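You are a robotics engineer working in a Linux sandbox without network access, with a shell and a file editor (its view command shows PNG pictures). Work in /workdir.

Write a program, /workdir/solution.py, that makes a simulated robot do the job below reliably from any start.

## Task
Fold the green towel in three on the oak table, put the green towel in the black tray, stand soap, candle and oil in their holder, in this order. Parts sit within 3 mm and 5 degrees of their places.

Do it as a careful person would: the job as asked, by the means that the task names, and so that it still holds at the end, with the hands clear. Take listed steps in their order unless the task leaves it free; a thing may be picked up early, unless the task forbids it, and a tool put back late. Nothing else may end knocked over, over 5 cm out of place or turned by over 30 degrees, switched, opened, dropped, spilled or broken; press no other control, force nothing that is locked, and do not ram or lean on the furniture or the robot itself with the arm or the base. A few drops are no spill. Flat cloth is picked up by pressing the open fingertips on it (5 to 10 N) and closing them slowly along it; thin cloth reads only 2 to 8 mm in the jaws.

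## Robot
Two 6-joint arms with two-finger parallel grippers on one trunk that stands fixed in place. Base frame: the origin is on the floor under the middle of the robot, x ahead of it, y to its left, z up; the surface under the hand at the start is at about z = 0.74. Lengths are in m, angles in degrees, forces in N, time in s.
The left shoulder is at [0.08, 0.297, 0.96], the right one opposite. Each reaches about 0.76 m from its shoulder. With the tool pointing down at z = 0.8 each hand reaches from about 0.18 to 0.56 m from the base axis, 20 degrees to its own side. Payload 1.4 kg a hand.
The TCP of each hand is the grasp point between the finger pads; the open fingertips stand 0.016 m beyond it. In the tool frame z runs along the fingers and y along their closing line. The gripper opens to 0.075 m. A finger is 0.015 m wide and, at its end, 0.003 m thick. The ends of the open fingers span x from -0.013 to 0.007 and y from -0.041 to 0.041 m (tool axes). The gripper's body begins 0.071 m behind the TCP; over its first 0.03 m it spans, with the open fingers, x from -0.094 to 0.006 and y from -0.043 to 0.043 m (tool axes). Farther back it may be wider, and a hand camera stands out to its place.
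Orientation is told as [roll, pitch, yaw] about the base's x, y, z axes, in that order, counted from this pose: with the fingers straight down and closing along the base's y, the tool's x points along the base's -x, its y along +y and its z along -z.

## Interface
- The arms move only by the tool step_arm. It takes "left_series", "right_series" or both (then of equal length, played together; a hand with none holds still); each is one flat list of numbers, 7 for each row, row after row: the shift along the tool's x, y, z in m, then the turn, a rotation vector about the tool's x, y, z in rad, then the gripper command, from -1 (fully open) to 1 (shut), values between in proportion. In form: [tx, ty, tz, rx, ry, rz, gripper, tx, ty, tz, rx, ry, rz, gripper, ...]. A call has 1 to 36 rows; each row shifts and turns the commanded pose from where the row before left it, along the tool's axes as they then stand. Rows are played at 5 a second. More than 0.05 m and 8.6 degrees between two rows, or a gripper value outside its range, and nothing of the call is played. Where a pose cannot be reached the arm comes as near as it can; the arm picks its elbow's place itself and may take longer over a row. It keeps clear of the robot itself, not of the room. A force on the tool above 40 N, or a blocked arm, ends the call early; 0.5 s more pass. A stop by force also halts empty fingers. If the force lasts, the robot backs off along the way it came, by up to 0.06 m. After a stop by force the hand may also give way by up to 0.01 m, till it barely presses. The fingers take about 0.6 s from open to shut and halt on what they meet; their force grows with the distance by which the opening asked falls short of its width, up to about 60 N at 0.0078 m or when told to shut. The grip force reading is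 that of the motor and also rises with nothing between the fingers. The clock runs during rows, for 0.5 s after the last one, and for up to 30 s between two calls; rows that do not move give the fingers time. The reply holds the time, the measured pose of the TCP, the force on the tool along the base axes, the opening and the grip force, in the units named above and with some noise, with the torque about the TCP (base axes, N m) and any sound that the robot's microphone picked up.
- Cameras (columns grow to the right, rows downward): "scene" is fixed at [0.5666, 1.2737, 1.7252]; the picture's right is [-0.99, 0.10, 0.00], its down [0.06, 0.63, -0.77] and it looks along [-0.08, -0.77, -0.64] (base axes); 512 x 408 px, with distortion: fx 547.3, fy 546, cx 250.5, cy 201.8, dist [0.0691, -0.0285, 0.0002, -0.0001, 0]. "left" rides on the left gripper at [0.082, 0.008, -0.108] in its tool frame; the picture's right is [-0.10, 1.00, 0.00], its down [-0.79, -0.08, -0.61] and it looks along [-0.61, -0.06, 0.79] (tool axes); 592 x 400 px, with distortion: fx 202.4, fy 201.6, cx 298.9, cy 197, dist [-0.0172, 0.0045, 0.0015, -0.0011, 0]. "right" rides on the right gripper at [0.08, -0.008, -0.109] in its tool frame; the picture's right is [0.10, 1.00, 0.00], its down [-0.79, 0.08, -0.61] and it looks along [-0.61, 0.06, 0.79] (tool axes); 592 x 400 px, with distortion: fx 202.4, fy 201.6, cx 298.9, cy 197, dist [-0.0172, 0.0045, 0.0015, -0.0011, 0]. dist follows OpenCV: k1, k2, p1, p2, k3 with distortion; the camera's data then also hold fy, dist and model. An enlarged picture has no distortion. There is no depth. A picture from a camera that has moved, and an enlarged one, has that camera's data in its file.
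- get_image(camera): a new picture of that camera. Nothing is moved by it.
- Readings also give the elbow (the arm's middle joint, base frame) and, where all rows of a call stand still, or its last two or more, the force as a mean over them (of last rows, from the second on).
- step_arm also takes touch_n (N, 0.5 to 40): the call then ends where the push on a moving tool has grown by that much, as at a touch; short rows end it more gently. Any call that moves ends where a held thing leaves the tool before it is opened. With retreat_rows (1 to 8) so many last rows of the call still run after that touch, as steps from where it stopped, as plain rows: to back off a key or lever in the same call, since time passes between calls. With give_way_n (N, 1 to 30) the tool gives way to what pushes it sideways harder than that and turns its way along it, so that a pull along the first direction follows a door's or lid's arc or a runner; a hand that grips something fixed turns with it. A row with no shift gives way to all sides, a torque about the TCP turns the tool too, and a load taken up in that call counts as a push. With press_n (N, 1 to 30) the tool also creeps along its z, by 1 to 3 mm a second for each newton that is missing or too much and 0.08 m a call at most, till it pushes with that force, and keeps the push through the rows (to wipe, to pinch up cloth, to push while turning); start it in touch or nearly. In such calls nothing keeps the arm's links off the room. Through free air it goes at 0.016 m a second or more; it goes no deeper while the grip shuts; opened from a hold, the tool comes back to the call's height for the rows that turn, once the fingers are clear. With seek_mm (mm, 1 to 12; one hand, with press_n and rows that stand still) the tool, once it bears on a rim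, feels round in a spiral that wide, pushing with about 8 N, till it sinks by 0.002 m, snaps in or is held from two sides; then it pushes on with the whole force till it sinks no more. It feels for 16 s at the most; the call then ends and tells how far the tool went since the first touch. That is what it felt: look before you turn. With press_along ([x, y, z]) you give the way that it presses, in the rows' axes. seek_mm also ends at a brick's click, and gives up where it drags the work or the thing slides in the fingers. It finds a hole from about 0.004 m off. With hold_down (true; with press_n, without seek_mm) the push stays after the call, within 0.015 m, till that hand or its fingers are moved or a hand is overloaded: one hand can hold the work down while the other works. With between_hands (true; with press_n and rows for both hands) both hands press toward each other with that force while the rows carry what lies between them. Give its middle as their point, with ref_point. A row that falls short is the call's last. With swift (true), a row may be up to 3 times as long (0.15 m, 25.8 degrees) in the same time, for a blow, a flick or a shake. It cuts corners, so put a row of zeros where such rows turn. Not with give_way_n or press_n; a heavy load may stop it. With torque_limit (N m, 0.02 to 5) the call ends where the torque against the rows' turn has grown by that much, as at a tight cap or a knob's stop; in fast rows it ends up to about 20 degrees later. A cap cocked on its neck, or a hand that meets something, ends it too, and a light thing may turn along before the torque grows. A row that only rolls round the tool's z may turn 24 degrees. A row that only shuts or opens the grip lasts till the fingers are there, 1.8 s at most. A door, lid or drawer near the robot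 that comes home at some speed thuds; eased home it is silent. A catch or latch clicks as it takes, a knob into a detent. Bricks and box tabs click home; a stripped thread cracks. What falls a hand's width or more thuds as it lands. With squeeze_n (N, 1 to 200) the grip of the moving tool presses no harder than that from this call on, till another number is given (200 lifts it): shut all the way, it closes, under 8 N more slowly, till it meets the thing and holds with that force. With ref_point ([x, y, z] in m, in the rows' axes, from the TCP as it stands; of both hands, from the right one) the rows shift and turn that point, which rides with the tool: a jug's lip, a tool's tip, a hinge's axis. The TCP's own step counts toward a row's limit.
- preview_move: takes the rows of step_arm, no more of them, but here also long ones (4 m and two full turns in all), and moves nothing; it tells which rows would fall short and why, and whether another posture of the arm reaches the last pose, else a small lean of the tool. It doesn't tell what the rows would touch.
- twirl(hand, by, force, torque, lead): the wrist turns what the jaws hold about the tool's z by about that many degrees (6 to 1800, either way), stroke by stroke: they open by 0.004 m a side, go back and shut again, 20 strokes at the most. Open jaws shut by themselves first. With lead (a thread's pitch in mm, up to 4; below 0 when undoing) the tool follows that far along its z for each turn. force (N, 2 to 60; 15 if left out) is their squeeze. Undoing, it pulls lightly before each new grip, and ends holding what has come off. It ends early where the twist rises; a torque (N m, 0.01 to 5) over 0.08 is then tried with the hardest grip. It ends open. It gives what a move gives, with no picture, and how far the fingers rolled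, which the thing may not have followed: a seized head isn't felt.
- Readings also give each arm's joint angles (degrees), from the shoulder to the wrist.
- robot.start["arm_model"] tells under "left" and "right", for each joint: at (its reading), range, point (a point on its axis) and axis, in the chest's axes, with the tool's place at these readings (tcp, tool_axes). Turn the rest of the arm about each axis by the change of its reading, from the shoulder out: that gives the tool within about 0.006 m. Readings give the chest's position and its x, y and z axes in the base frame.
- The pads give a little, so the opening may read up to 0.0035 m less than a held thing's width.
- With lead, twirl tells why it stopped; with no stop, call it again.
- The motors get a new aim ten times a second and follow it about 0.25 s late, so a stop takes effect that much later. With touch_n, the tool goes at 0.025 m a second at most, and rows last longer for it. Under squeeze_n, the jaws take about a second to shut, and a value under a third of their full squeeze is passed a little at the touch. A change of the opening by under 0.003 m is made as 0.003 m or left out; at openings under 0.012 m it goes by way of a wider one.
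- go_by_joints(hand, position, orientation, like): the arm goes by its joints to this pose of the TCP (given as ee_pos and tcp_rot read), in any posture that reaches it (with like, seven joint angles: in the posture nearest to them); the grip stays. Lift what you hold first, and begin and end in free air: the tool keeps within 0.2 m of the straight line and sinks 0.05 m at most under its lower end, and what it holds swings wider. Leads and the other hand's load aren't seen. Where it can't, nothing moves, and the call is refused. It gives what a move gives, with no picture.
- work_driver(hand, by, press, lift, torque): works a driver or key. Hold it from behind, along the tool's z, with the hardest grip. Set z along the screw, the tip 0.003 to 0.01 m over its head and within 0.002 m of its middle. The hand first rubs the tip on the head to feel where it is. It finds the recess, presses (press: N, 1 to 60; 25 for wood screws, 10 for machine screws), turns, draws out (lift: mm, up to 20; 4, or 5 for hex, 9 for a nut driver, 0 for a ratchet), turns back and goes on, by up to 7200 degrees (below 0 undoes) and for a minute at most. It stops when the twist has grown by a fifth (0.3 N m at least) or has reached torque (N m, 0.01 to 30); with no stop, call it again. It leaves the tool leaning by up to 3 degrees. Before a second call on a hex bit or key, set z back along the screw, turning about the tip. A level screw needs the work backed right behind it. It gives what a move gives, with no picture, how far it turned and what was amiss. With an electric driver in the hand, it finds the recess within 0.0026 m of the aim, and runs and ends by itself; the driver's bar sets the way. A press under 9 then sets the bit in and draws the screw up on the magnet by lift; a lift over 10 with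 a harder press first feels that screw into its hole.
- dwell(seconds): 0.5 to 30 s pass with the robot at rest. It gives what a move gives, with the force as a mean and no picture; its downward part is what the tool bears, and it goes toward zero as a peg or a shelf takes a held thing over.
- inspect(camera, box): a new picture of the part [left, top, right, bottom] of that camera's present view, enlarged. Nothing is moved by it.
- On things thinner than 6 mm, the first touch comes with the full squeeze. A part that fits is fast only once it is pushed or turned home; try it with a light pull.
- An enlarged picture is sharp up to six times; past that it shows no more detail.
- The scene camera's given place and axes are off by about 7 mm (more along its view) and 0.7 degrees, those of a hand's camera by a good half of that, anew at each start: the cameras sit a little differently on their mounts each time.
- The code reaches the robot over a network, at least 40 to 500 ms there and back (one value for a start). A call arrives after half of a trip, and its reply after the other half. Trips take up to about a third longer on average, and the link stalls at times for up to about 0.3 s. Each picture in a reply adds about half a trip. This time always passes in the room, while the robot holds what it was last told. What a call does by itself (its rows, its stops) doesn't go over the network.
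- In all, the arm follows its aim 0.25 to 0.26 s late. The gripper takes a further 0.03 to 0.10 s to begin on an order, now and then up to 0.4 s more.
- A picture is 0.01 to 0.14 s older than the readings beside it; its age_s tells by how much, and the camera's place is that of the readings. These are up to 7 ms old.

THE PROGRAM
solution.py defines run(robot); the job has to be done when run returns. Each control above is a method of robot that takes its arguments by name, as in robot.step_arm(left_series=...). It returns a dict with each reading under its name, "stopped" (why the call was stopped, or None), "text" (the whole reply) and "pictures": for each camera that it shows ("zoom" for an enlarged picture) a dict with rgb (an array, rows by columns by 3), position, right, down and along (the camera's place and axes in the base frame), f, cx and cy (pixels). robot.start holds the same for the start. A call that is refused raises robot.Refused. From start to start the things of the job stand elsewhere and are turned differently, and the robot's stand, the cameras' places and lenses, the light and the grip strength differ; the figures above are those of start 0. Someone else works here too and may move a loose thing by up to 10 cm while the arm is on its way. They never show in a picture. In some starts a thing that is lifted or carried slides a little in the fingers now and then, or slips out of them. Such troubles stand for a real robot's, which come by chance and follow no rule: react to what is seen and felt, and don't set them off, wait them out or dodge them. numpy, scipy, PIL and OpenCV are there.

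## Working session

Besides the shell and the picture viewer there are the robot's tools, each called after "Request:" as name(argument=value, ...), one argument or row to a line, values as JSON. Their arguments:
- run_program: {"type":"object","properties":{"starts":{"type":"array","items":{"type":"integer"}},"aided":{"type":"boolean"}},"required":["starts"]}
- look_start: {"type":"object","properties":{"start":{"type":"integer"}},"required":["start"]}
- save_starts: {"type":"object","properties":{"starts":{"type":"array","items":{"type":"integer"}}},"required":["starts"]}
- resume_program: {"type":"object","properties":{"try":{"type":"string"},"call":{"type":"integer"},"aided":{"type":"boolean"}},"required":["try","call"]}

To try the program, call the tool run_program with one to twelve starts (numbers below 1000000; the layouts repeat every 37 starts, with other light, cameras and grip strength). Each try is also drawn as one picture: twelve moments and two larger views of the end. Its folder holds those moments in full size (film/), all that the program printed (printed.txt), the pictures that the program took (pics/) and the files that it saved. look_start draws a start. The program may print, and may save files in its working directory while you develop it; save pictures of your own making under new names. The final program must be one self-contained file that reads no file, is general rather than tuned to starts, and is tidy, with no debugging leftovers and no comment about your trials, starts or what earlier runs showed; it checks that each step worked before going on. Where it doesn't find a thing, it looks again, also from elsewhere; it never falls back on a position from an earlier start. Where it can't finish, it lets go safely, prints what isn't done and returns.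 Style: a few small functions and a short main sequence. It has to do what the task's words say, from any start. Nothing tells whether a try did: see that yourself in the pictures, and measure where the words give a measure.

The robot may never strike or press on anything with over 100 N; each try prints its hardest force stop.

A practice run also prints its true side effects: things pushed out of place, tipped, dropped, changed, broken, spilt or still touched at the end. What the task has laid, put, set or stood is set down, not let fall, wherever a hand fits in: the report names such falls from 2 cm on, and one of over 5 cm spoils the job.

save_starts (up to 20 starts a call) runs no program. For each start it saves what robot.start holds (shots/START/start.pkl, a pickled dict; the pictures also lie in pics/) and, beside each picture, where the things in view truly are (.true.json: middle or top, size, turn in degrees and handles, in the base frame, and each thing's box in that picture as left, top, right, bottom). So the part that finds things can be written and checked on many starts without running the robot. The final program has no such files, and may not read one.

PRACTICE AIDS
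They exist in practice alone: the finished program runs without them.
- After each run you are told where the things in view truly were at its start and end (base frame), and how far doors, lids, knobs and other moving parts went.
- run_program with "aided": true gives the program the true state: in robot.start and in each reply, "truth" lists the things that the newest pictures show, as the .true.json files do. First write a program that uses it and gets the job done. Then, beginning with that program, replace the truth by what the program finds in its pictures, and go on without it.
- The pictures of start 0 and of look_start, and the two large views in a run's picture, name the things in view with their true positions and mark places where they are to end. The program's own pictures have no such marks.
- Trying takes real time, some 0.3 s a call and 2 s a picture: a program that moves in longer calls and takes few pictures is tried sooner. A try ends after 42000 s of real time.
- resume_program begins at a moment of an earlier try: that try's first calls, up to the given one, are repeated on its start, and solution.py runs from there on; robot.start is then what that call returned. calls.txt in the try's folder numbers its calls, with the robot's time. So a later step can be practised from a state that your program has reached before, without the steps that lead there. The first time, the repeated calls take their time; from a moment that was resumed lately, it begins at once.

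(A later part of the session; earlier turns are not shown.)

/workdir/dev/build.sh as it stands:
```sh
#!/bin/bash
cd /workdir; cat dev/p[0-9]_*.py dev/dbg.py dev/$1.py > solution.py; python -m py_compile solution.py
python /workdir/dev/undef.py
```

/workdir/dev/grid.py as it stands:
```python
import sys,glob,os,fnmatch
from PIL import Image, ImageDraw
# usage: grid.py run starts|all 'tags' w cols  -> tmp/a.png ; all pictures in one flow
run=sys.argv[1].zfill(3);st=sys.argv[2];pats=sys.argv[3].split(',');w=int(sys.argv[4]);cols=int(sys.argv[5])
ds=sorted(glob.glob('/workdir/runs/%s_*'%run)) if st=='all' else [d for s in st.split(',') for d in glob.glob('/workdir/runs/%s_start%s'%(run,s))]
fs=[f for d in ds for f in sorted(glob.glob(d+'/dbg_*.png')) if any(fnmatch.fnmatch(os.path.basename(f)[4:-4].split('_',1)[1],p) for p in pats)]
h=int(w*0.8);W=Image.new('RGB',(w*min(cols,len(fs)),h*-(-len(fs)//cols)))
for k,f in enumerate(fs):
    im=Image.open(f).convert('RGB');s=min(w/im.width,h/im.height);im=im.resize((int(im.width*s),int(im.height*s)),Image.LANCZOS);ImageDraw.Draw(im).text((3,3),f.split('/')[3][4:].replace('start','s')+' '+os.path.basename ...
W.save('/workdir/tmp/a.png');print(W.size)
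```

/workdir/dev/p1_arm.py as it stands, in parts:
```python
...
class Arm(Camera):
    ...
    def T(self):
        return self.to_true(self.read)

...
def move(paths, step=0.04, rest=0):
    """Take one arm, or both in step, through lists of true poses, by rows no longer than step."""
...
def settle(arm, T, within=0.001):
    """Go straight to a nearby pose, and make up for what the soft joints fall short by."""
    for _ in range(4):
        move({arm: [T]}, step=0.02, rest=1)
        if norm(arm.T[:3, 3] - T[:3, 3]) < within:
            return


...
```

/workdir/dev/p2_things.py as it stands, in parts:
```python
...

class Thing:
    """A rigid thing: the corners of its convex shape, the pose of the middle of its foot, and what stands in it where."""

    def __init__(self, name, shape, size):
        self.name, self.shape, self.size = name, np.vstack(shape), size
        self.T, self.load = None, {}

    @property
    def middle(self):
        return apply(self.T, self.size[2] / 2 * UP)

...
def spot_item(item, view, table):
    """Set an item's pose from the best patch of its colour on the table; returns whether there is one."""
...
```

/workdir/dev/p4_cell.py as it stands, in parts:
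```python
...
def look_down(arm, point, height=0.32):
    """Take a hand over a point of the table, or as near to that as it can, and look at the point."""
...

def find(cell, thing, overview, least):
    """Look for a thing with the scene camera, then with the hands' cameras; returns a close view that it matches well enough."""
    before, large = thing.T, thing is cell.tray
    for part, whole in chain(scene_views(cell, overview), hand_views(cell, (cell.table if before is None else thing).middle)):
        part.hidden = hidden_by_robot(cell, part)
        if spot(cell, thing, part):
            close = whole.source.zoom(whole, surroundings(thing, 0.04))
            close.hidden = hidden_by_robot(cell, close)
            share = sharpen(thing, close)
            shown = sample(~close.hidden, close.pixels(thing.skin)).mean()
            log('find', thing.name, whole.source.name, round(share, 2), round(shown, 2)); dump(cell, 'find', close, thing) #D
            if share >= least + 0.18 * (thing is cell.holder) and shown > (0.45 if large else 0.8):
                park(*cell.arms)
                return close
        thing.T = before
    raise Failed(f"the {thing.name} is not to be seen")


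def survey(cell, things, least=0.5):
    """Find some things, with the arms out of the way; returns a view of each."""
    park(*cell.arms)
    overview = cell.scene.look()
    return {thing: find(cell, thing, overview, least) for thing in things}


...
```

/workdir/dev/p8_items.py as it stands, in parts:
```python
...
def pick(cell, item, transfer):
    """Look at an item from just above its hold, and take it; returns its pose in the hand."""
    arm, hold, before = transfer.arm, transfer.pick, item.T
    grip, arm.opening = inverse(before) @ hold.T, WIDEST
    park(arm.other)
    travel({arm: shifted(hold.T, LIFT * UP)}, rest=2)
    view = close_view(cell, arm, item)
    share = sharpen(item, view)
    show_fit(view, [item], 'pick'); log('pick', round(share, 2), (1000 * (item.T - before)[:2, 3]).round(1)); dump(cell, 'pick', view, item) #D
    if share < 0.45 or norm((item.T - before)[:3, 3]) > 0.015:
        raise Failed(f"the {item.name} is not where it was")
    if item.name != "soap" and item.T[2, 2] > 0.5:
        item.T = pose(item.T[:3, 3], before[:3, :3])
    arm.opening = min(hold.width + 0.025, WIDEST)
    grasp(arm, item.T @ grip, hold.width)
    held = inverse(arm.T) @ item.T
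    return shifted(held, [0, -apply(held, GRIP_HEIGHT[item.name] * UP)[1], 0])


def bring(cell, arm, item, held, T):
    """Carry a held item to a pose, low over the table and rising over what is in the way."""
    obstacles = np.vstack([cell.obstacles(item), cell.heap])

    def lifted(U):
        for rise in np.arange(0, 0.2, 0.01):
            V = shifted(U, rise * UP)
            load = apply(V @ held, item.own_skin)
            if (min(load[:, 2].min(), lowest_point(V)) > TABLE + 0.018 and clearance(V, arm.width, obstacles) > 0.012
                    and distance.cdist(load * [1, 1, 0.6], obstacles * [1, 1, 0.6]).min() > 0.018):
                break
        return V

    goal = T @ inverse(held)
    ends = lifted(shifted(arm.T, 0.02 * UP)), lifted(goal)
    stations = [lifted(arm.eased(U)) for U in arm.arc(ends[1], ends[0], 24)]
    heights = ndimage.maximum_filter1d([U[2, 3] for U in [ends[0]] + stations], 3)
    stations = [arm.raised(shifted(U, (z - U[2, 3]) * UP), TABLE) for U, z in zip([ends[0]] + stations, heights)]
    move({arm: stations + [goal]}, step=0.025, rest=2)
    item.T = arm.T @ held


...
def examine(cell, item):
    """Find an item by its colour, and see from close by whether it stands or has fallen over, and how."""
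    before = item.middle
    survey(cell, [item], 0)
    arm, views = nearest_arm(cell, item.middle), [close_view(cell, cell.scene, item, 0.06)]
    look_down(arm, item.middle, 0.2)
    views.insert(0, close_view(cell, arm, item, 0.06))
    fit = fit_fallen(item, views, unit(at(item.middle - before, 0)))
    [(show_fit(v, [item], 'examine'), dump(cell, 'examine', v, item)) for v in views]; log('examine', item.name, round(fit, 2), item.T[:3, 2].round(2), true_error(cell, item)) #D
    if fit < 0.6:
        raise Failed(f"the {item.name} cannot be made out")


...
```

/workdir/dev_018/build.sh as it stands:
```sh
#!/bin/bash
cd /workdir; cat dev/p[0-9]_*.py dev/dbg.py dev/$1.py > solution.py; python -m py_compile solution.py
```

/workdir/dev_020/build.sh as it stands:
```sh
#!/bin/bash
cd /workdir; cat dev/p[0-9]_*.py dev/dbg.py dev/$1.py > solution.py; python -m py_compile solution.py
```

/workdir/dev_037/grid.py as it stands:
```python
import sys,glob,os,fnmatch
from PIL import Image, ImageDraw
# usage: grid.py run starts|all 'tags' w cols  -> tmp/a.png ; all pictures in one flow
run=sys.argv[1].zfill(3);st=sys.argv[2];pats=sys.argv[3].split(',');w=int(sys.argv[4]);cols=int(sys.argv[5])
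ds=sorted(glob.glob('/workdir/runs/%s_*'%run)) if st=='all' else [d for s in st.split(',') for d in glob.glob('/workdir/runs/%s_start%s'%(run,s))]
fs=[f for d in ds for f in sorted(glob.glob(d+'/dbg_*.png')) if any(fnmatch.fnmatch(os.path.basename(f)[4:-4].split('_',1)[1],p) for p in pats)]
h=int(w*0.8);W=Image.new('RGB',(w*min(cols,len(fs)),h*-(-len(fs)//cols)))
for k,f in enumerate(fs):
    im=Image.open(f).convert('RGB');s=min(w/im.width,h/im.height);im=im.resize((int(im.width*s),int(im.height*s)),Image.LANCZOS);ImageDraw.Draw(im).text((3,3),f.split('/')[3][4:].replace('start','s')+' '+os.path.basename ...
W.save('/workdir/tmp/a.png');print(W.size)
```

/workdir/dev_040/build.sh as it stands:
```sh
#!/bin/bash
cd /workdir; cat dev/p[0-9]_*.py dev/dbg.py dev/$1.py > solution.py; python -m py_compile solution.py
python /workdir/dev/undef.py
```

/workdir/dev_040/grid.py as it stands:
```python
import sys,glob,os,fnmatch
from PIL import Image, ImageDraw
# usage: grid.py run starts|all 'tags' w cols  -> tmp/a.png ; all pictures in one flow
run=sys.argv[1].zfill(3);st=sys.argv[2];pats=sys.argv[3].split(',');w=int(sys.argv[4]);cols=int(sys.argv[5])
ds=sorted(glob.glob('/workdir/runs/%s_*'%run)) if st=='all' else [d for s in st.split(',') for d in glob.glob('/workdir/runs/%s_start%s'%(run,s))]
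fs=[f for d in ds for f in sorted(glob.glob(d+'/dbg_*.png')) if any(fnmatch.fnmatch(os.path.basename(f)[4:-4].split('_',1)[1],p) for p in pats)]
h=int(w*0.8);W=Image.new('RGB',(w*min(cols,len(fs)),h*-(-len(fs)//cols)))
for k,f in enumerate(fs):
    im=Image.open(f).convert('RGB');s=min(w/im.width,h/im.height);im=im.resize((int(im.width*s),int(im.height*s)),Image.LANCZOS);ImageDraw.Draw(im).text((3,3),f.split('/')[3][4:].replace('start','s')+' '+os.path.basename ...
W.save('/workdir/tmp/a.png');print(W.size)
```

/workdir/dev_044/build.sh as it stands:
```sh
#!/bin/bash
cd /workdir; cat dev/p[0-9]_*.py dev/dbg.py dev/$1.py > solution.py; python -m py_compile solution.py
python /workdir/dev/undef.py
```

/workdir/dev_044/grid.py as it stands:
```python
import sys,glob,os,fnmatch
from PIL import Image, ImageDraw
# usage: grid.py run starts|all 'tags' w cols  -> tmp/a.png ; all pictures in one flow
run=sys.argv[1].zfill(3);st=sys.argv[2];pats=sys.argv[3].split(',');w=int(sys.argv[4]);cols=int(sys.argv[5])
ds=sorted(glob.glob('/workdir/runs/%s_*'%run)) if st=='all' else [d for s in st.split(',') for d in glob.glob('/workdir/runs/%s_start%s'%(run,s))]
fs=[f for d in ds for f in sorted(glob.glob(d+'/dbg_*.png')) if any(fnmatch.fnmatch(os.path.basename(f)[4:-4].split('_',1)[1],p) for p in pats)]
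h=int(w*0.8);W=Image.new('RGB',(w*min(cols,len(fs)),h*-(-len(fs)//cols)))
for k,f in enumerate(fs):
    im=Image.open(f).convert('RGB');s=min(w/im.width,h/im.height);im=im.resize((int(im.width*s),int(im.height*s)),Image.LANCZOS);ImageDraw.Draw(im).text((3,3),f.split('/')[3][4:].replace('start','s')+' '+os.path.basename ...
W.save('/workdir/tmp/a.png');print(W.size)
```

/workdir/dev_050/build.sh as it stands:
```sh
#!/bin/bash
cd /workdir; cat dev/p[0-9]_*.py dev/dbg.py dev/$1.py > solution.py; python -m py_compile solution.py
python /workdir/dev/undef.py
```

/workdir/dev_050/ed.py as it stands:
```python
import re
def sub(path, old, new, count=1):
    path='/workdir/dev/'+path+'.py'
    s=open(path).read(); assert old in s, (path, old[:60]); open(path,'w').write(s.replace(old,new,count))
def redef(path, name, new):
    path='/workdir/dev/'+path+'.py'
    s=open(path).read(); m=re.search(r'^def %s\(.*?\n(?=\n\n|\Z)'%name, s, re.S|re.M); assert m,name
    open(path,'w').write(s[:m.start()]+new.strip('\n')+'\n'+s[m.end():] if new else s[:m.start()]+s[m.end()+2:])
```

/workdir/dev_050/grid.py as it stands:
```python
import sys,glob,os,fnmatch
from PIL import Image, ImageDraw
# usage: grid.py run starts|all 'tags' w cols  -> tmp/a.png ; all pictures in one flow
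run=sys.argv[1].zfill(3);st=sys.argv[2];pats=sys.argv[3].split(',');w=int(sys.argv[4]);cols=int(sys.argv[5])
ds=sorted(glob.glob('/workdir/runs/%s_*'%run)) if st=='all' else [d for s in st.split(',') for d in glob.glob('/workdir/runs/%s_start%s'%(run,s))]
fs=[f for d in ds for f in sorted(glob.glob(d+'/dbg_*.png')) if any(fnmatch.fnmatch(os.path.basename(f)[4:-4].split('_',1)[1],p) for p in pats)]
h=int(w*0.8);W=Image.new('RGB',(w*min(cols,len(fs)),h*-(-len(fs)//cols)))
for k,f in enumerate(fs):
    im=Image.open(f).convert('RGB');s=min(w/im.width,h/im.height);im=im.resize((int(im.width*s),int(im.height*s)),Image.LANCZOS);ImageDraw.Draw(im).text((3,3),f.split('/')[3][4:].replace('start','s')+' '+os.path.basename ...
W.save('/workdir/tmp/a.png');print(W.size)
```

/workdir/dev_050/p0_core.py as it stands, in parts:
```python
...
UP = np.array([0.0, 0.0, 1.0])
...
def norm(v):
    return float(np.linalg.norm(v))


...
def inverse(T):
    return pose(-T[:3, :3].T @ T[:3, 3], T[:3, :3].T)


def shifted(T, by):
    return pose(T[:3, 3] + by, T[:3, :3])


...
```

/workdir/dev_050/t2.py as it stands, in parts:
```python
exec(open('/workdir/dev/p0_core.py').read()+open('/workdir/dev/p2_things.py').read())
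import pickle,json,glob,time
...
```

```bash
cd /workdir/dev; python - <<'EOF'
from ed import *
sub('p1_arm','''    """Go straight to a nearby pose, and make up for what the soft joints fall short by."""
    for _ in range(4):
        move({arm: [T]}, step=0.02, rest=1)
        if norm(arm.T[:3, 3] - T[:3, 3]) < within:
            return
''','''    """Go straight to a nearby pose, and make up for what the soft joints fall short by, unless something is in the way."""
    gaps = [np.inf]
    for _ in range(4):
        move({arm: [T]}, step=0.02, rest=1)
        gaps.append(norm((arm.T - T)[:3, 3]))
        if not within < gaps[-1] < max(0.7 * gaps[-2], 0.003):
            return
''')
sub('p8_items','''    goal = T @ inverse(held)
    ends = lifted(shifted(arm.T, 0.02 * UP)), lifted(goal)
''','''    goal = T @ inverse(held)
    ends = lifted(shifted(arm.T, 0.02 * UP)), lifted(goal)
    move({arm: [shifted(arm.T, 0.015 * UP)]}, step=0.01)
''')
sub('p8_items','''    look_down(arm, item.middle, 0.2)
''','''    spot_item(item, look_down(arm, item.middle, 0.2), cell.table)
''')
sub('p8_items','if share < 0.45 or norm','if share < LEAST_MATCH[item.name] - 0.05 or norm')
sub('p2_things','''

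class Thing:''','''LEAST_MATCH = {"tray": 0.5, "holder": 0.68, "soap": 0.56, "candle": 0.66, "oil": 0.5}


class Thing:''')
sub('p4_cell','''def find(cell, thing, overview, least):''','''def find(cell, thing, overview, roughly):''')
sub('p4_cell','''if share >= least + 0.18 * (thing is cell.holder) and shown''','''if (roughly or share >= LEAST_MATCH[thing.name]) and shown''')
sub('p4_cell','''def survey(cell, things, least=0.5):''','''def survey(cell, things, roughly=False):''')
sub('p4_cell','''find(cell, thing, overview, least) for''','''find(cell, thing, overview, roughly) for''')
sub('p8_items','''survey(cell, [item], 0)''','''survey(cell, [item], roughly=True)''')
EOF
grep -n -B2 -A3 "^LEAST_MATCH" p2_things.py; grep -n -A22 "def quick_cell" dbg.py; ls t*.py | tr '\n' ' '; grep -l "save_starts\|shots/" t*.py | tr '\n' ' '
```

```text
7-SEATS = {"soap": (0.0, 0.0354), "candle": (-0.0282, -0.0208), "oil": (0.033, -0.0206)}
8-RIMS = {"soap": ((0.0655, 0.0235), 0.0, 0.011), "candle": ((0, 0), 0.0257, 0.011), "oil": ((0, 0), 0.019, 0.014)}
9:LEAST_MATCH = {"tray": 0.5, "holder": 0.68, "soap": 0.56, "candle": 0.66, "oil": 0.5}
10-
11-
12-class Thing:
137:def quick_cell(robot):
138-    """A cell with the calibration of an earlier run of the same start."""
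139-    import glob
140-    cell = Cell(robot); cell.extra = {}; print('START', start_number(robot))
141-    for f in sorted(glob.glob('/workdir/runs/*/state_cal.pkl'), reverse=True):
142-        try: d = pickle.load(open(f, 'rb'))
143-        except Exception: continue
144-        if 'first' in d and np.allclose(d['first'], cell.scene.first) and len(d['errors'][0]) == len(cell.left.errors):
145-            for c, e in zip((cell.left, cell.right, cell.scene), d['errors']): c.errors = e
146-            for k, T in d['things'].items(): cell.things[k].T = T
147-            cell.extra = d['extra']; break
148-    else:
149-        persist(cell, get_bearings, 3)
150-        if 'truth' in robot.start: report_things(cell)
151-    cell.left.wall = cell.right.wall = cell.table.T @ pose([TABLE_SIZE[0] / 2, 0, 0]); log('TABLE', cell.table.T[:2, 3], round(np.degrees(azimuth(cell.table.T[:3, 0])), 1))
152-    save_state(cell, 'cal')
153-    return cell
154-def hang_shot(cell, holder, tag):
155-    arm = holder.other; ims = []
156-    for place in ([0.3, 0.28 * arm.side, holder.tip[2] - 0.17], [0.58, 0.25 * arm.side, holder.tip[2] - 0.17]):
157-        place = np.array(place); toward = azimuth(holder.tip - place)
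158-        T = max((pose(place, tool(toward + rad(d), rad(t))) for d in (0, 10, -10, 20, -20) for t in (105, 95)), key=lambda T: min(arm.slack(T), 3))
159-        try: move({arm: arm.arc(T)}, rest=1)
t1.py t10.py t11.py t12.py t13.py t14.py t15.py t16.py t17.py t18.py t19.py t2.py t20.py t21.py t22.py t23.py t24.py t25.py t26.py t27.py t28.py t29.py t3.py t30.py t31.py t32.py t33.py t34.py t4.py t40.py t41.py t42.py t43.py t44.py t45.py t46.py t47.py t48.py t49.py t5.py t6.py t7.py t8.py t9.py t1.py t10.py t12.py t16.py t2.py t27.py t29.py t32.py t40.py t45.py t46.py t9.py 
```

```bash
cd /workdir; dev/build.sh x20
```

```text
(no output)
```

Request:
run_program(
  starts=[407,408,409,410,411,412,413,414,415,416,417,418],
  aided=true,
)

```text
start 407: the program ran to its end; ended at 540 s after 302 calls; force stops 0; side effects: none; picture: runs/056_start407/film.png
truly, at the start (base frame, m): green towel middle [0.533, 0.028, 0.769], its own corners [[0.424, 0.092, 0.748], [0.53, 0.085, 0.743], [0.664, -0.047, 0.743], [0.528, 0.089, 0.75]], 19% lying open; oak table top [0.585, -0.03, 0.74], turned 90.0 degrees; guest tray top [0.511, -0.305, 0.745], turned -101.0 degrees; stone holder middle [0.608, 0.336, 0.755], turned -162.0 degrees; guest soap middle [0.3, 0.351, 0.77], turned -65.0 degrees; votive candle middle [0.37, 0.362, 0.767], turned -71.0 degrees; bath oil middle [0.349, 0.174, 0.782], turned -77.0 degrees; black tray middle [0.511, -0.305, 0.751], turned -101.0 degrees
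truly, at the end (base frame, m): green towel middle [0.512, -0.315, 0.755], its own corners [[0.391, -0.22, 0.757], [0.677, -0.3, 0.752], [0.659, -0.411, 0.766], [0.365, -0.373, 0.765]], 36% lying open; oak table top [0.585, -0.03, 0.74], turned 90.0 degrees; guest tray top [0.511, -0.305, 0.745], turned -101.0 degrees; stone holder middle [0.608, 0.336, 0.755], turned -162.0 degrees; guest soap middle [0.619, 0.303, 0.786], turned 18.0 degrees; votive candle middle [0.628, 0.364, 0.783], turned -39.0 degrees; bath oil middle [0.571, 0.346, 0.798], turned -57.0 degrees

start 408: the program ran to its end; ended at 522 s after 310 calls; force stops 0; side effects: none; picture: runs/056_start408/film.png
truly, at the start (base frame, m): green towel middle [0.487, -0.124, 0.762], its own corners [[0.392, -0.044, 0.748], [0.483, -0.071, 0.743], [0.611, -0.223, 0.743], [0.501, -0.063, 0.742]], 27% lying open; oak table top [0.535, -0.08, 0.74], turned 90.0 degrees; guest tray top [0.424, -0.363, 0.745], turned -96.0 degrees; stone holder middle [0.586, 0.298, 0.755], turned -123.0 degrees; guest soap middle [0.436, 0.41, 0.77], turned -66.0 degrees; votive candle middle [0.318, 0.108, 0.767], turned 79.0 degrees; bath oil middle [0.351, 0.379, 0.782], turned 115.0 degrees; black tray middle [0.424, -0.363, 0.751], turned -96.0 degrees
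truly, at the end (base frame, m): green towel middle [0.424, -0.374, 0.755], its own corners [[0.292, -0.292, 0.758], [0.584, -0.341, 0.752], [0.577, -0.456, 0.764], [0.283, -0.438, 0.765]], 35% lying open; oak table top [0.535, -0.08, 0.74], turned 90.0 degrees; guest tray top [0.424, -0.363, 0.745], turned -96.0 degrees; stone holder middle [0.586, 0.298, 0.755], turned -123.0 degrees; guest soap middle [0.616, 0.279, 0.786], turned 57.0 degrees; votive candle middle [0.585, 0.332, 0.783], turned 125.0 degrees; bath oil middle [0.552, 0.281, 0.798], turned 128.0 degrees

start 409: the program ran to its end; ended at 562 s after 293 calls; force stops 0; side effects: none; picture: runs/056_start409/film.png
truly, at the start (base frame, m): green towel middle [0.449, -0.256, 0.768], its own corners [[0.366, -0.158, 0.749], [0.45, -0.19, 0.743], [0.549, -0.366, 0.745], [0.5, -0.192, 0.743]], 20% lying open; oak table top [0.485, -0.23, 0.74], turned 90.0 degrees; guest tray top [0.483, -0.527, 0.745], turned -81.0 degrees; stone holder middle [0.495, 0.221, 0.755], turned 19.0 degrees; guest soap middle [0.361, 0.308, 0.77], turned 167.0 degrees; votive candle middle [0.221, 0.019, 0.767], turned 157.0 degrees; bath oil middle [0.31, 0.051, 0.782], turned 117.0 degrees; black tray middle [0.483, -0.527, 0.751], turned -81.0 degrees
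truly, at the end (base frame, m): green towel middle [0.487, -0.511, 0.756], its own corners [[0.644, -0.552, 0.753], [0.349, -0.593, 0.756], [0.347, -0.439, 0.778], [0.635, -0.429, 0.758]], 33% lying open; oak table top [0.485, -0.23, 0.74], turned 90.0 degrees; guest tray top [0.483, -0.527, 0.745], turned -81.0 degrees; stone holder middle [0.495, 0.221, 0.755], turned 19.0 degrees; guest soap middle [0.484, 0.255, 0.786], turned -160.0 degrees; votive candle middle [0.476, 0.193, 0.783], turned 157.0 degrees; bath oil middle [0.534, 0.212, 0.798], turned 135.0 degrees

start 410: the program ran to its end; ended at 789 s after 462 calls; force stops 0; side effects: none; picture: runs/056_start410/film.png
truly, at the start (base frame, m): green towel middle [0.495, 0.007, 0.765], its own corners [[0.396, 0.096, 0.749], [0.494, 0.068, 0.743], [0.59, -0.105, 0.757], [0.513, 0.061, 0.745]], 22% lying open; oak table top [0.585, -0.03, 0.74], turned 90.0 degrees; guest tray top [0.56, -0.461, 0.745], turned -98.0 degrees; stone holder middle [0.607, 0.215, 0.755], turned 162.0 degrees; guest soap middle [0.36, 0.471, 0.77], turned -100.0 degrees; votive candle middle [0.47, 0.422, 0.767], turned 140.0 degrees; bath oil middle [0.326, 0.18, 0.782], turned 167.0 degrees
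truly, at the end (base frame, m): green towel middle [0.527, -0.076, 0.746], its own corners [[0.309, -0.226, 0.744], [0.338, 0.021, 0.743], [0.609, 0.089, 0.743], [0.593, -0.201, 0.743]], 74% lying open; oak table top [0.585, -0.03, 0.74], turned 90.0 degrees; guest tray top [0.56, -0.461, 0.745], turned -98.0 degrees; stone holder middle [0.607, 0.215, 0.755], turned 162.0 degrees; guest soap middle [0.36, 0.471, 0.77], turned -100.0 degrees; votive candle middle [0.47, 0.422, 0.767], turned 140.0 degrees; bath oil middle [0.326, 0.18, 0.782], turned 167.0 degrees

start 411: the program ran to its end; ended at 480 s after 311 calls; force stops 0; side effects: none; picture: runs/056_start411/film.png
truly, at the start (base frame, m): green towel middle [0.45, -0.233, 0.769], its own corners [[0.353, -0.155, 0.745], [0.444, -0.173, 0.743], [0.565, -0.335, 0.743], [0.446, -0.179, 0.75]], 18% lying open; oak table top [0.485, -0.23, 0.74], turned 90.0 degrees; guest tray top [0.391, -0.51, 0.745], turned -76.0 degrees; stone holder middle [0.61, 0.078, 0.755], turned 145.0 degrees; guest soap middle [0.4, 0.297, 0.77], turned -114.0 degrees; votive candle middle [0.356, 0.04, 0.767], turned -137.0 degrees; bath oil middle [0.227, 0.203, 0.782], turned -74.0 degrees; black tray middle [0.391, -0.51, 0.751], turned -76.0 degrees
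truly, at the end (base frame, m): green towel middle [0.392, -0.506, 0.756], its own corners [[0.548, -0.527, 0.752], [0.271, -0.582, 0.757], [0.246, -0.462, 0.773], [0.534, -0.4, 0.772]], 35% lying open; oak table top [0.485, -0.23, 0.74], turned 90.0 degrees; guest tray top [0.391, -0.51, 0.745], turned -76.0 degrees; stone holder middle [0.61, 0.078, 0.755], turned 145.0 degrees; guest soap middle [0.59, 0.049, 0.786], turned 145.0 degrees; votive candle middle [0.645, 0.078, 0.783], turned -107.0 degrees; bath oil middle [0.594, 0.113, 0.798], turned -77.0 degrees; black pebble middle [0.31, 0.631, 0.748], turned -93.0 degrees

start 412: the program ran to its end; ended at 1174 s after 546 calls; force stops 0; side effects: none; picture: runs/056_start412/film.png
truly, at the start (base frame, m): green towel middle [0.397, -0.396, 0.767], its own corners [[0.334, -0.284, 0.748], [0.423, -0.357, 0.743], [0.445, -0.537, 0.747], [0.429, -0.342, 0.748]], 21% lying open; oak table top [0.485, -0.33, 0.74], turned 90.0 degrees; guest tray top [0.355, -0.763, 0.745], turned -83.0 degrees; stone holder middle [0.618, -0.02, 0.755], turned 7.0 degrees; guest soap middle [0.258, 0.164, 0.77], turned -63.0 degrees; votive candle middle [0.42, 0.029, 0.767], turned 154.0 degrees; bath oil middle [0.253, 0.029, 0.782], turned 84.0 degrees; black pebble middle [0.31, 0.531, 0.748], turned -93.0 degrees; red pebble middle [0.395, 0.538, 0.749], turned -95.0 degrees; candle cup middle [0.48, 0.53, 0.746], turned 90.0 degrees; candle cup middle [0.48, 0.61, 0.746], turned 90.0 degrees; grey pebble middle [0.311, 0.674, 0.749], turned -86.0 degrees; white pebble middle [0.394, 0.685, 0.748], turned -84.0 degrees; tea light middle [0.555, 0.61, 0.748], turned 90.0 degrees; yellow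 pebble middle [0.48, 0.706, 0.748], turned -88.0 degrees
truly, at the end (base frame, m): green towel middle [0.349, -0.752, 0.754], its own corners [[0.5, -0.789, 0.754], [0.218, -0.847, 0.759], [0.204, -0.687, 0.775], [0.497, -0.648, 0.763]], 37% lying open; oak table top [0.485, -0.33, 0.74], turned 90.0 degrees; guest tray top [0.355, -0.763, 0.745], turned -83.0 degrees; stone holder middle [0.619, -0.02, 0.755], turned 7.0 degrees; guest soap middle [0.615, 0.016, 0.786], turned -173.0 degrees; votive candle middle [0.594, -0.043, 0.783], turned 141.0 degrees; bath oil middle [0.655, -0.036, 0.798], turned 89.0 degrees; black pebble middle [0.31, 0.531, 0.748], turned -93.0 degrees; grey pebble middle [0.311, 0.674, 0.749], turned -86.0 degrees

start 413: the program ran to its end; ended at 532 s after 283 calls; force stops 0; side effects: none; picture: runs/056_start413/film.png
truly, at the start (base frame, m): green towel middle [0.605, -0.078, 0.766], its own corners [[0.525, 0.021, 0.75], [0.62, -0.018, 0.743], [0.687, -0.198, 0.746], [0.606, 0.013, 0.743]], 19% lying open; oak table top [0.635, -0.08, 0.74], turned 90.0 degrees; guest tray top [0.557, -0.501, 0.745], turned -88.0 degrees; stone holder middle [0.418, 0.226, 0.755], turned 162.0 degrees; guest soap middle [0.452, 0.429, 0.77], turned 35.0 degrees; votive candle middle [0.47, 0.349, 0.767], turned 36.0 degrees; bath oil middle [0.496, 0.116, 0.782], turned -87.0 degrees
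truly, at the end (base frame, m): green towel middle [0.555, -0.517, 0.755], its own corners [[0.411, -0.446, 0.758], [0.675, -0.486, 0.754], [0.717, -0.586, 0.76], [0.421, -0.596, 0.768]], 34% lying open; oak table top [0.635, -0.08, 0.74], turned 90.0 degrees; guest tray top [0.557, -0.501, 0.745], turned -88.0 degrees; stone holder middle [0.418, 0.226, 0.755], turned 162.0 degrees; guest soap middle [0.408, 0.192, 0.786], turned -18.0 degrees; votive candle middle [0.452, 0.237, 0.783], turned 52.0 degrees; bath oil middle [0.393, 0.255, 0.798], turned -100.0 degrees

start 414: the program ran to its end; ended at 669 s after 308 calls; force stops 0; side effects: none; picture: runs/056_start414/film.png
truly, at the start (base frame, m): green towel middle [0.499, -0.104, 0.767], its own corners [[0.389, -0.048, 0.748], [0.488, -0.049, 0.743], [0.633, -0.169, 0.743], [0.49, -0.038, 0.743]], 20% lying open; oak table top [0.535, -0.08, 0.74], turned 90.0 degrees; guest tray top [0.41, -0.38, 0.745], turned -78.0 degrees; stone holder middle [0.416, 0.319, 0.755], turned 80.0 degrees; guest soap middle [0.458, 0.11, 0.77], turned 178.0 degrees; votive candle middle [0.263, 0.16, 0.767], turned 29.0 degrees; bath oil middle [0.318, 0.295, 0.782], turned 87.0 degrees; black pebble middle [0.36, 0.781, 0.748], turned -93.0 degrees; black tray middle [0.41, -0.38, 0.751], turned -78.0 degrees; red pebble middle [0.445, 0.788, 0.749], turned -95.0 degrees
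truly, at the end (base frame, m): green towel middle [0.418, -0.365, 0.757], its own corners [[0.575, -0.398, 0.754], [0.286, -0.457, 0.757], [0.275, -0.31, 0.768], [0.566, -0.287, 0.77]], 33% lying open; oak table top [0.535, -0.08, 0.74], turned 90.0 degrees; guest tray top [0.41, -0.38, 0.745], turned -78.0 degrees; stone holder middle [0.416, 0.319, 0.755], turned 80.0 degrees; guest soap middle [0.381, 0.324, 0.786], turned -100.0 degrees; votive candle middle [0.432, 0.288, 0.783], turned 96.0 degrees; bath oil middle [0.442, 0.347, 0.798], turned 146.0 degrees

start 415: the program ran to its end; ended at 1091 s after 513 calls; force stops 0; side effects: none; picture: runs/056_start415/film.png
truly, at the start (base frame, m): green towel middle [0.514, -0.101, 0.768], its own corners [[0.476, 0.019, 0.748], [0.55, -0.053, 0.743], [0.563, -0.237, 0.743], [0.589, -0.06, 0.743]], 19% lying open; oak table top [0.534, -0.152, 0.74], turned 45.0 degrees; guest tray top [0.209, -0.346, 0.745], turned -117.0 degrees; stone holder middle [0.771, 0.251, 0.755], turned 135.0 degrees; guest soap middle [0.642, 0.251, 0.77], turned 148.0 degrees; votive candle middle [0.506, 0.114, 0.767], turned -49.0 degrees; bath oil middle [0.453, 0.194, 0.782], turned 94.0 degrees; black tray middle [0.209, -0.346, 0.751], turned -117.0 degrees
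truly, at the end (base frame, m): green towel middle [0.23, -0.372, 0.755], its own corners [[0.117, -0.251, 0.76], [0.382, -0.368, 0.754], [0.334, -0.513, 0.758], [0.075, -0.387, 0.759]], 37% lying open; oak table top [0.534, -0.152, 0.74], turned 45.0 degrees; guest tray top [0.224, -0.356, 0.745], turned -117.0 degrees; stone holder middle [0.758, 0.258, 0.755], turned 137.0 degrees; guest soap middle [0.734, 0.232, 0.786], turned 137.0 degrees; votive candle middle [0.793, 0.253, 0.783], turned -52.0 degrees; bath oil middle [0.748, 0.296, 0.798], turned 127.0 degrees; black tray middle [0.224, -0.356, 0.751], turned -117.0 degrees

start 416: the program ran to its end; ended at 518 s after 317 calls; force stops 0; side effects: none; picture: runs/056_start416/film.png
truly, at the start (base frame, m): green towel middle [0.592, -0.071, 0.766], its own corners [[0.498, 0.009, 0.746], [0.585, -0.013, 0.743], [0.704, -0.171, 0.744], [0.615, -0.008, 0.743]], 20% lying open; oak table top [0.635, -0.08, 0.74], turned 90.0 degrees; guest tray top [0.53, -0.383, 0.745], turned -73.0 degrees; stone holder middle [0.739, 0.379, 0.755], turned -12.0 degrees; guest soap middle [0.537, 0.248, 0.77], turned 114.0 degrees; votive candle middle [0.373, 0.225, 0.767], turned -132.0 degrees; bath oil middle [0.512, 0.148, 0.782], turned -179.0 degrees
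truly, at the end (base frame, m): green towel middle [0.532, -0.37, 0.754], its own corners [[0.694, -0.395, 0.754], [0.406, -0.474, 0.755], [0.39, -0.319, 0.764], [0.68, -0.279, 0.765]], 36% lying open; oak table top [0.635, -0.08, 0.74], turned 90.0 degrees; guest tray top [0.53, -0.383, 0.745], turned -73.0 degrees; stone holder middle [0.712, 0.37, 0.755], turned 0.0 degrees; guest soap middle [0.712, 0.406, 0.786], turned -180.0 degrees; votive candle middle [0.685, 0.349, 0.783], turned -41.0 degrees; bath oil middle [0.746, 0.35, 0.798], turned 69.0 degrees

start 417: the program ran to its end; ended at 487 s after 271 calls; force stops 0; side effects: none; picture: runs/056_start417/film.png
truly, at the start (base frame, m): green towel middle [0.401, -0.114, 0.768], its own corners [[0.36, 0.002, 0.743], [0.426, -0.079, 0.743], [0.443, -0.259, 0.744], [0.422, -0.063, 0.743]], 20% lying open; oak table top [0.535, -0.08, 0.74], turned 90.0 degrees; guest tray top [0.49, -0.521, 0.745], turned -82.0 degrees; stone holder middle [0.521, 0.131, 0.755], turned 88.0 degrees; guest soap middle [0.563, 0.295, 0.77], turned -6.0 degrees; votive candle middle [0.375, 0.419, 0.767], turned -61.0 degrees; bath oil middle [0.279, 0.32, 0.782], turned -113.0 degrees
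truly, at the end (base frame, m): green towel middle [0.494, -0.524, 0.755], its own corners [[0.653, -0.569, 0.753], [0.357, -0.604, 0.758], [0.355, -0.448, 0.773], [0.648, -0.449, 0.764]], 36% lying open; oak table top [0.535, -0.08, 0.74], turned 90.0 degrees; guest tray top [0.49, -0.521, 0.745], turned -82.0 degrees; stone holder middle [0.522, 0.131, 0.755], turned 88.0 degrees; guest soap middle [0.487, 0.133, 0.786], turned -92.0 degrees; votive candle middle [0.542, 0.102, 0.783], turned -62.0 degrees; bath oil middle [0.543, 0.163, 0.798], turned 115.0 degrees

start 418: the program ran to its end; ended at 759 s after 420 calls; force stops 0; side effects: none; picture: runs/056_start418/film.png
truly, at the start (base frame, m): green towel middle [0.381, -0.141, 0.77], its own corners [[0.313, -0.024, 0.748], [0.411, -0.091, 0.743], [0.444, -0.27, 0.743], [0.434, -0.096, 0.753]], 19% lying open; oak table top [0.485, -0.13, 0.74], turned 90.0 degrees; guest tray top [0.46, -0.472, 0.745], turned -81.0 degrees; stone holder middle [0.561, 0.3, 0.755], turned -90.0 degrees; guest soap middle [0.314, 0.153, 0.77], turned 59.0 degrees; votive candle middle [0.432, 0.199, 0.767], turned -56.0 degrees; bath oil middle [0.393, 0.057, 0.782], turned -24.0 degrees; black tray middle [0.46, -0.472, 0.751], turned -81.0 degrees
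truly, at the end (base frame, m): green towel middle [0.481, -0.066, 0.75], its own corners [[0.512, -0.163, 0.754], [0.386, -0.271, 0.743], [0.363, 0.154, 0.743], [0.401, 0.079, 0.748]], 52% lying open; oak table top [0.485, -0.13, 0.74], turned 90.0 degrees; guest tray top [0.46, -0.472, 0.745], turned -81.0 degrees; stone holder middle [0.561, 0.3, 0.755], turned -90.0 degrees; guest soap middle [0.425, 0.307, 0.77], turned -178.0 degrees; votive candle middle [0.432, 0.199, 0.767], turned -56.0 degrees; bath oil middle [0.334, 0.22, 0.782], turned -4.0 degrees; black pebble middle [0.31, 0.731, 0.748], turned -93.0 degrees
```

```bash
cd /workdir; for s in 407 408 409 410 411 412 413 414 415 416 417 418; do echo "=== $s"; grep -E '^(FAILED|FLAP|AWAY)' runs/056_start$s/log.txt | cut -c1-200; done
```

```text
=== 407
FLAP 0.263
=== 408
FLAP 0.193
=== 409
FLAP 0.239
=== 410
FLAP 0.138
FAILED a corner of the towel is out of reach ['do_towel', 'fold_towel', 'spread_out', 'take_short_edge', 'pinch_tip', 'aim']
FLAP 0.225
FAILED a corner of the towel is out of reach ['do_towel', 'fold_towel', 'spread_out', 'take_short_edge', 'pinch_tip', 'aim']
FAILED a corner of the towel is out of reach ['do_towel', 'fold_towel', 'spread_out', 'take_short_edge', 'draw_out', 'pinch_tip', 'aim']
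FLAP 0.241
FAILED the towel's end does not lie down flat ['do_towel', 'fold_towel', 'lay_first_layer']
FLAP 0.237
FAILED no second corner of the towel lies open ['do_towel', 'fold_towel', 'spread_out', 'take_short_edge', 'flap_tip']
FLAP 0.24
FAILED the towel does not lie flat ['do_towel', 'fold_towel', 'peg_third']
=== 411
FLAP 0.234
=== 412
FAILED the candle is not where it was ['clear_lane', 'set_aside', 'pick']
FLAP 0.061
FAILED no second corner of the towel lies open ['do_towel', 'fold_towel', 'spread_out', 'take_short_edge', 'flap_tip']
FLAP 0.241
FAILED the soap has slid in the fingers ['do_item', 'stand_in_holder']
FAILED the soap has slid in the fingers ['do_item', 'stand_in_holder']
FAILED the soap has slid in the fingers ['do_item', 'stand_in_holder']
=== 413
FLAP 0.267
=== 414
FLAP 0.268
=== 415
FAILED the candle is not where it was ['clear_lane', 'set_aside', 'pick']
FAILED a move was stopped: stopped in row 4 (left hand): the held thing left the tool; the commanded pose is now the measured one ['clear_lane', 'set_aside', 'set_on_table', 'bring', 'move']
FLAP 0.234
FAILED the soap has slid in the fingers ['do_item', 'stand_in_holder']
FAILED the oil has slid in the fingers ['do_item', 'stand_in_holder']
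AWAY tray [ 0.141 -0.07 ] -0.03797431728828255 [ 1.8 -2.4  0.  -0. ]
AWAY tray [ 0.016 -0.008] 0.499214879613585 [ 2.8 -0.1  0.   0. ]
AWAY holder [-0.111  0.015] 2.672390667818874 [0.2 0.6 0.  0.3]
AWAY holder [-0.013  0.007] -1.9293176696607495 [ 0.8 -0.2  0.  -0.1]
=== 416
FLAP 0.268
AWAY holder [-0.027 -0.01 ] -11.755063142887149 [-0.5  1.2  0.   0.3]
=== 417
FLAP 0.245
=== 418
FAILED a corner of the towel is out of reach ['do_towel', 'fold_towel', 'spread_out', 'take_short_edge', 'pinch_tip', 'aim']
FLAP 0.195
FAILED a move was stopped: stopped in row 12 (left hand): the held thing left the tool; the commanded pose is now the measured one ['do_towel', 'fold_towel', 'spread_out', 'lead', 'move']
FLAP 0.124
FAILED no second corner of the towel lies open ['do_towel', 'fold_towel', 'spread_out', 'take_short_edge', 'flap_tip']
FLAP 0.115
FAILED a corner of the towel is out of reach ['do_towel', 'fold_towel', 'spread_out', 'take_short_edge', 'pinch_tip', 'aim']
FLAP 0.148
FAILED no second corner of the towel lies open ['do_towel', 'fold_towel', 'spread_out', 'take_short_edge', 'flap_tip']
FAILED a move was stopped: stopped in row 10 (right hand): the held thing left the tool; the commanded pose is now the measured one ['do_towel', 'fold_towel', 'spread_out', 'take_short_edge', 'draw_ou
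```

```bash
cd /workdir; for s in 410 418; do echo "=== $s"; grep -E '^(FAILED|FLAP|LANE|END|P |S |SLIDE|STRIPE|FIRST|PEG)' runs/056_start$s/log.txt | cut -c1-130; ls runs/056_start$s | grep dbg_ | tr '\n' ' ' | sed 's/dbg_//g; s/.png//g'; done; cat dev/rows.py
```

```text
=== 410
LANE [ 0.35 -0.09] 0
SLIDE left [0.494 0.02 ] [0.409 0.001] 0.02
P r 0 6.8 t 36 w -60 r:c2@32
END [ 0.47 -0.  ] -112 0.29 [-6 -2  1]
P l 0 4.3 t 4 w -45 l:c1@30 r:c2@29
S 407 l:c1@31 r:c2@24
FLAP 0.138
FAILED a corner of the towel is out of reach ['do_towel', 'fold_towel', 'spread_out', 'take_short_edge', 'pinch_tip', 'aim']
SLIDE right [ 0.611 -0.183] [0.409 0.001] 0.014
P r 0 5.8 t 0 w 0 r:c2@29
END [0.5  0.07] -142 0.3 [-3 -5  1]
P l 0 4.3 t 4 w -45 l:c1@36 r:c2@30
S 424 l:c1@35 r:c2@27
FLAP 0.225
FAILED a corner of the towel is out of reach ['do_towel', 'fold_towel', 'spread_out', 'take_short_edge', 'pinch_tip', 'aim']
SLIDE right [ 0.581 -0.165] [0.409 0.001] 0.022
SLIDE right [ 0.48  -0.064] [0.409 0.001] 0.024
FAILED a corner of the towel is out of reach ['do_towel', 'fold_towel', 'spread_out', 'take_short_edge', 'draw_out', 'pinch_tip', 
P r 0 4.0 t 32 w 60 r:c2@25
END [ 0.52 -0.08] -155 0.29 [-6 -3 -1]
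P l 0 5.0 t 32 w -45 l:c1@31 r:c2@22
S 433 l:c1@30 r:c2@27
FLAP 0.241
P r 0 3.2 t 40 w 45 l:c1@36 r:c0@23
S 208 l:c1@31 r:c0@23
S 257 l:c1@27 r:c0@33
STRIPE [0.235 0.   ] 9 [ 0.178 -0.114  0.176 -0.114] [[269, 130, 3], [8, -147, 3], [-26, 142, 6], [142, -93, 3]]
PEG [4.7, 6.5] 0.24 tilt [20, 8] l:c1@120 r:c3@18
FIRST 0.132 [0.177 0.064] [[154, 8, 3], [235, -142, 50], [213, 149, 61], [233, -100, 188]]
FIRST 0.0 [0.045 0.   ] [[117, 4, 3], [243, -134, 51], [197, 146, 59], [234, -98, 192]]
FIRST 0.114 [0.15  0.044] [[121, -1, 3], [244, -135, 49], [197, 149, 59], [235, -96, 189]]
FAILED the towel's end does not lie down flat ['do_towel', 'fold_towel', 'lay_first_layer']
P r 0 6.1 t 12 w 0 r:c0@73
END [ 0.35 -0.1 ] -34 0.33 [-4 -5 -5]
P l 0 4.3 t 20 w -45 l:c2@32 r:c0@212
S 377 l:c1@35 r:c0@214
FLAP 0.237
FAILED no second corner of the towel lies open ['do_towel', 'fold_towel', 'spread_out', 'take_short_edge', 'flap_tip']
SLIDE right [ 0.58  -0.269] [0.409 0.001] 0.023
P r 0 5.0 t 4 w 0 r:c3@38
END [0.52 0.16] -99 0.19 [13 -8 -1]
P l 0 7.9 t 4 w -45 l:c1@28 r:c3@36
S 530 l:c1@30 r:c3@32
FLAP 0.24
P r 0 5.0 t 0 w 45 l:c1@38 r:c0@23
S 219 l:c1@30 r:c0@22
S 258 l:c1@28 r:c0@24
STRIPE [0.203 0.   ] 8 [ 0.168 -0.112  0.14  -0.118] [[257, 190, 3], [-12, 116, 3], [249, -100, 3], [-35, -132, 4]]
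FAILED the towel does not lie flat ['do_towel', 'fold_towel', 'peg_third']
01_heap 02_close 03_trail 04_close 05_diag 06_flaps 07_fail 08_heap 09_close 10_trail 11_close 12_diag 13_flaps 14_fail 15_heap 16_close 17_fail 18_heap 19_close 20_trail 21_close 22_diag 23_flaps 24_close 25_hang 26_open 27_hang2 28_first 29_hang2 30_first 31_hang2 32_first 33_fail 34_heap 35_close 36_trail 37_close 38_diag 39_flaps 40_flaps 41_fail 42_heap 43_close 44_trail 45_close 46_diag 47_flaps 48_close 49_hang 50_open 51_fail === 418
LANE [ 0.33 -0.06] 0
SLIDE right [ 0.373 -0.122] [0.39 0.03] 0.037
SLIDE right [ 0.38  -0.068] [0.39 0.03] 0.026
P r 0 7.9 t 4 w 0 r:c2@53
END [ 0.36 -0.24] -107 0.27 [ 5 -4  1]
FAILED a corner of the towel is out of reach ['do_towel', 'fold_towel', 'spread_out', 'take_short_edge', 'pinch_tip', 'aim']
P r 0 7.3 t 0 w -15 r:c2@42
END [ 0.55 -0.05] -123 0.28 [-1  2  1]
P l 0 0.0 t 36 w -75 r:c2@52
P l 1 3.3 t 40 w -90 l:c1@54 r:c2@53
S 305 l:c3@149 r:c2@50
FLAP 0.195
P r 0 3.1 t 32 w 45 l:c3@139 r:c3@71
S 202 l:c3@155 r:c3@70
S 213 l:c3@147 r:c0@100
FAILED a move was stopped: stopped in row 12 (left hand): the held thing left the tool; the commanded pose is now the measured one
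SLIDE left [0.441 0.001] [0.39 0.03] 0.027
P r 0 6.8 t 0 w 0 r:c0@49
END [ 0.49 -0.03] -123 0.34 [99 28  1]
P l 0 7.5 t 24 w -45 l:c2@104 r:c0@62
S 385 l:c2@83 r:c0@62
FLAP 0.124
FAILED no second corner of the towel lies open ['do_towel', 'fold_towel', 'spread_out', 'take_short_edge', 'flap_tip']
SLIDE right [ 0.579 -0.189] [0.39 0.03] 0.02
P r 0 7.9 t 20 w 0 r:c0@49
END [0.52 0.07] -147 0.32 [123 -11   1]
P l 0 7.3 t 16 w -60 l:c2@117 r:c0@46
S 388 l:c2@90 r:c0@49
FLAP 0.115
FAILED a corner of the towel is out of reach ['do_towel', 'fold_towel', 'spread_out', 'take_short_edge', 'pinch_tip', 'aim']
SLIDE right [ 0.583 -0.192] [0.39 0.03] 0.017
P r 0 6.6 t 0 w -15 r:c0@42
END [0.51 0.1 ] -81 0.37 [113  -4   1]
P l 0 3.7 t 0 w -60 l:c3@121 r:c0@43
S 387 l:c3@89 r:c0@43
FLAP 0.148
FAILED no second corner of the towel lies open ['do_towel', 'fold_towel', 'spread_out', 'take_short_edge', 'flap_tip']
SLIDE right [ 0.56  -0.179] [0.39 0.03] 0.022
P r 0 2.6 t 0 w 0 r:c0@41
FAILED a move was stopped: stopped in row 10 (right hand): the held thing left the tool; the commanded pose is now the measured on
01_pick 02_pick 03_heap 04_close 05_trail 06_fail 07_heap 08_close 09_trail 10_close 11_close 12_diag 13_flaps 14_close 15_fail 16_heap 17_close 18_trail 19_close 20_diag 21_flaps 22_flaps 23_fail 24_heap 25_close 26_trail 27_close 28_diag 29_flaps 30_flaps 31_fail 32_heap 33_close 34_trail 35_close 36_diag 37_flaps 38_flaps 39_fail 40_heap 41_close 42_fail import sys,glob,os,fnmatch
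from PIL import Image, ImageDraw
# usage: rows.py run starts 'tags' w cols [skip] -> one row per start
run=sys.argv[1].zfill(3);pats=sys.argv[3].split(',');w=int(sys.argv[4]);cols=int(sys.argv[5]);skip=int(sys.argv[6]) if sys.argv[6:] else 0
ds=sorted(glob.glob('/workdir/runs/%s_*'%run)) if sys.argv[2]=='all' else [d for s in sys.argv[2].split(',') for d in glob.glob('/workdir/runs/%s_start%s'%(run,s))]
h=int(w*0.85);W=Image.new('RGB',(w*cols,h*len(ds)))
for r,d in enumerate(ds):
  fs=[f for f in sorted(glob.glob(d+'/dbg_*.png'),key=lambda f:int(os.path.basename(f).split('_')[1])) if any(fnmatch.fnmatch(os.path.basename(f)[4:-4].split('_',1)[1],p) for p in pats)][skip:skip+cols]
  for k,f in enumerate(fs):
    im=Image.open(f).convert('RGB');s=min(w/im.width,h/im.height);im=im.resize((int(im.width*s),int(im.height*s)),Image.LANCZOS);ImageDraw.Draw(im).text((3,3),d.split('start')[1]+' '+os.path.basename(f)[4:-4],fill=(255,255,0));W.paste(im,(w*k,h*r))
W.save('/workdir/tmp/a.png');print(W.size)
```

```bash
cd /workdir; python dev/grid.py 56 410 'heap,trail,flaps,open' 270 7
```

```text
(1890, 648)
```

View /workdir/tmp/a.png

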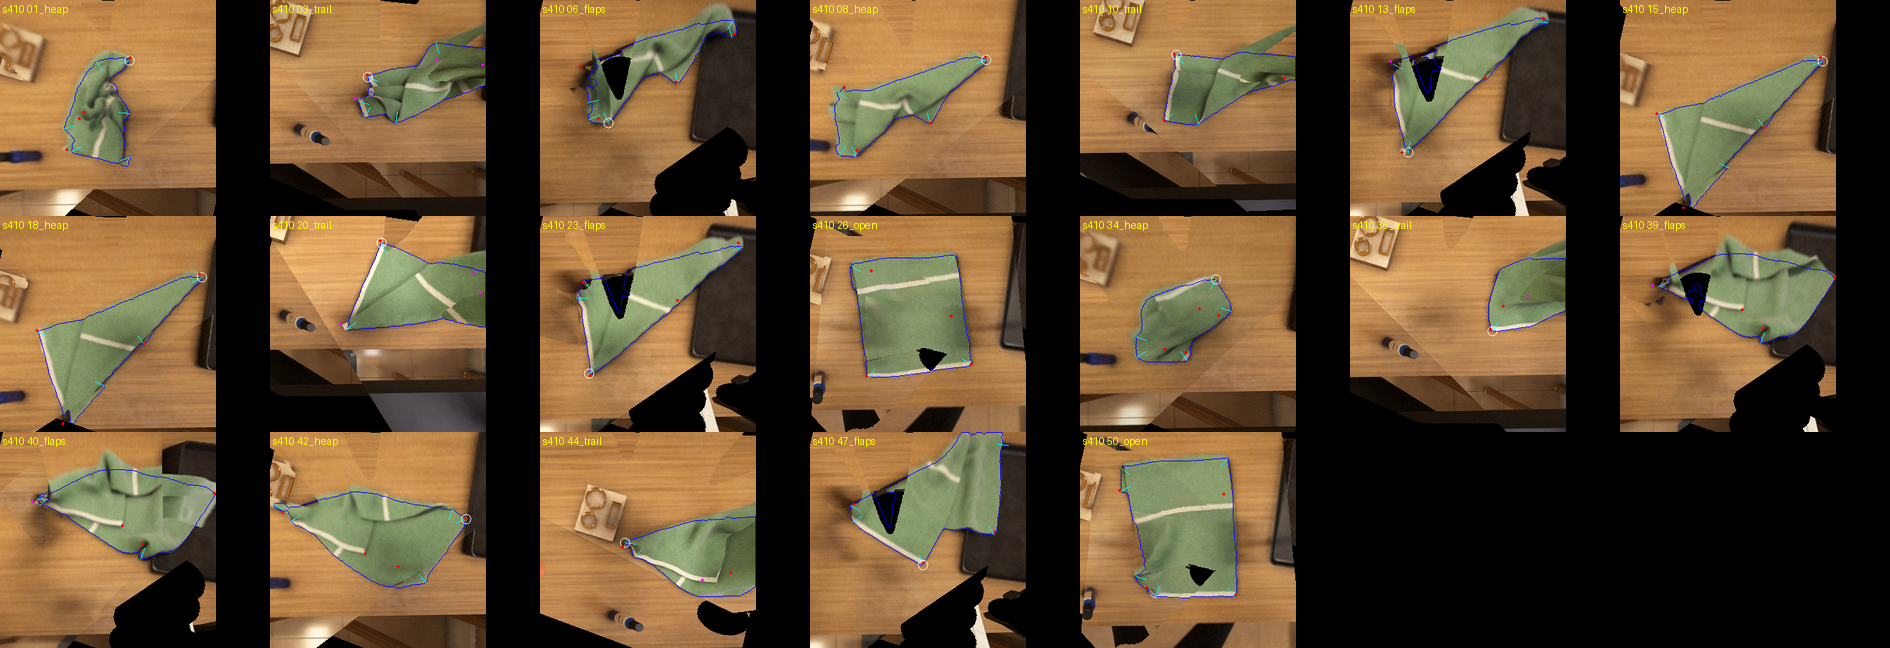

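```bash
cd /workdir; python dev/grid.py 56 418 'heap,trail,diag,flaps' 300 6
```

```text
(1800, 960)
```

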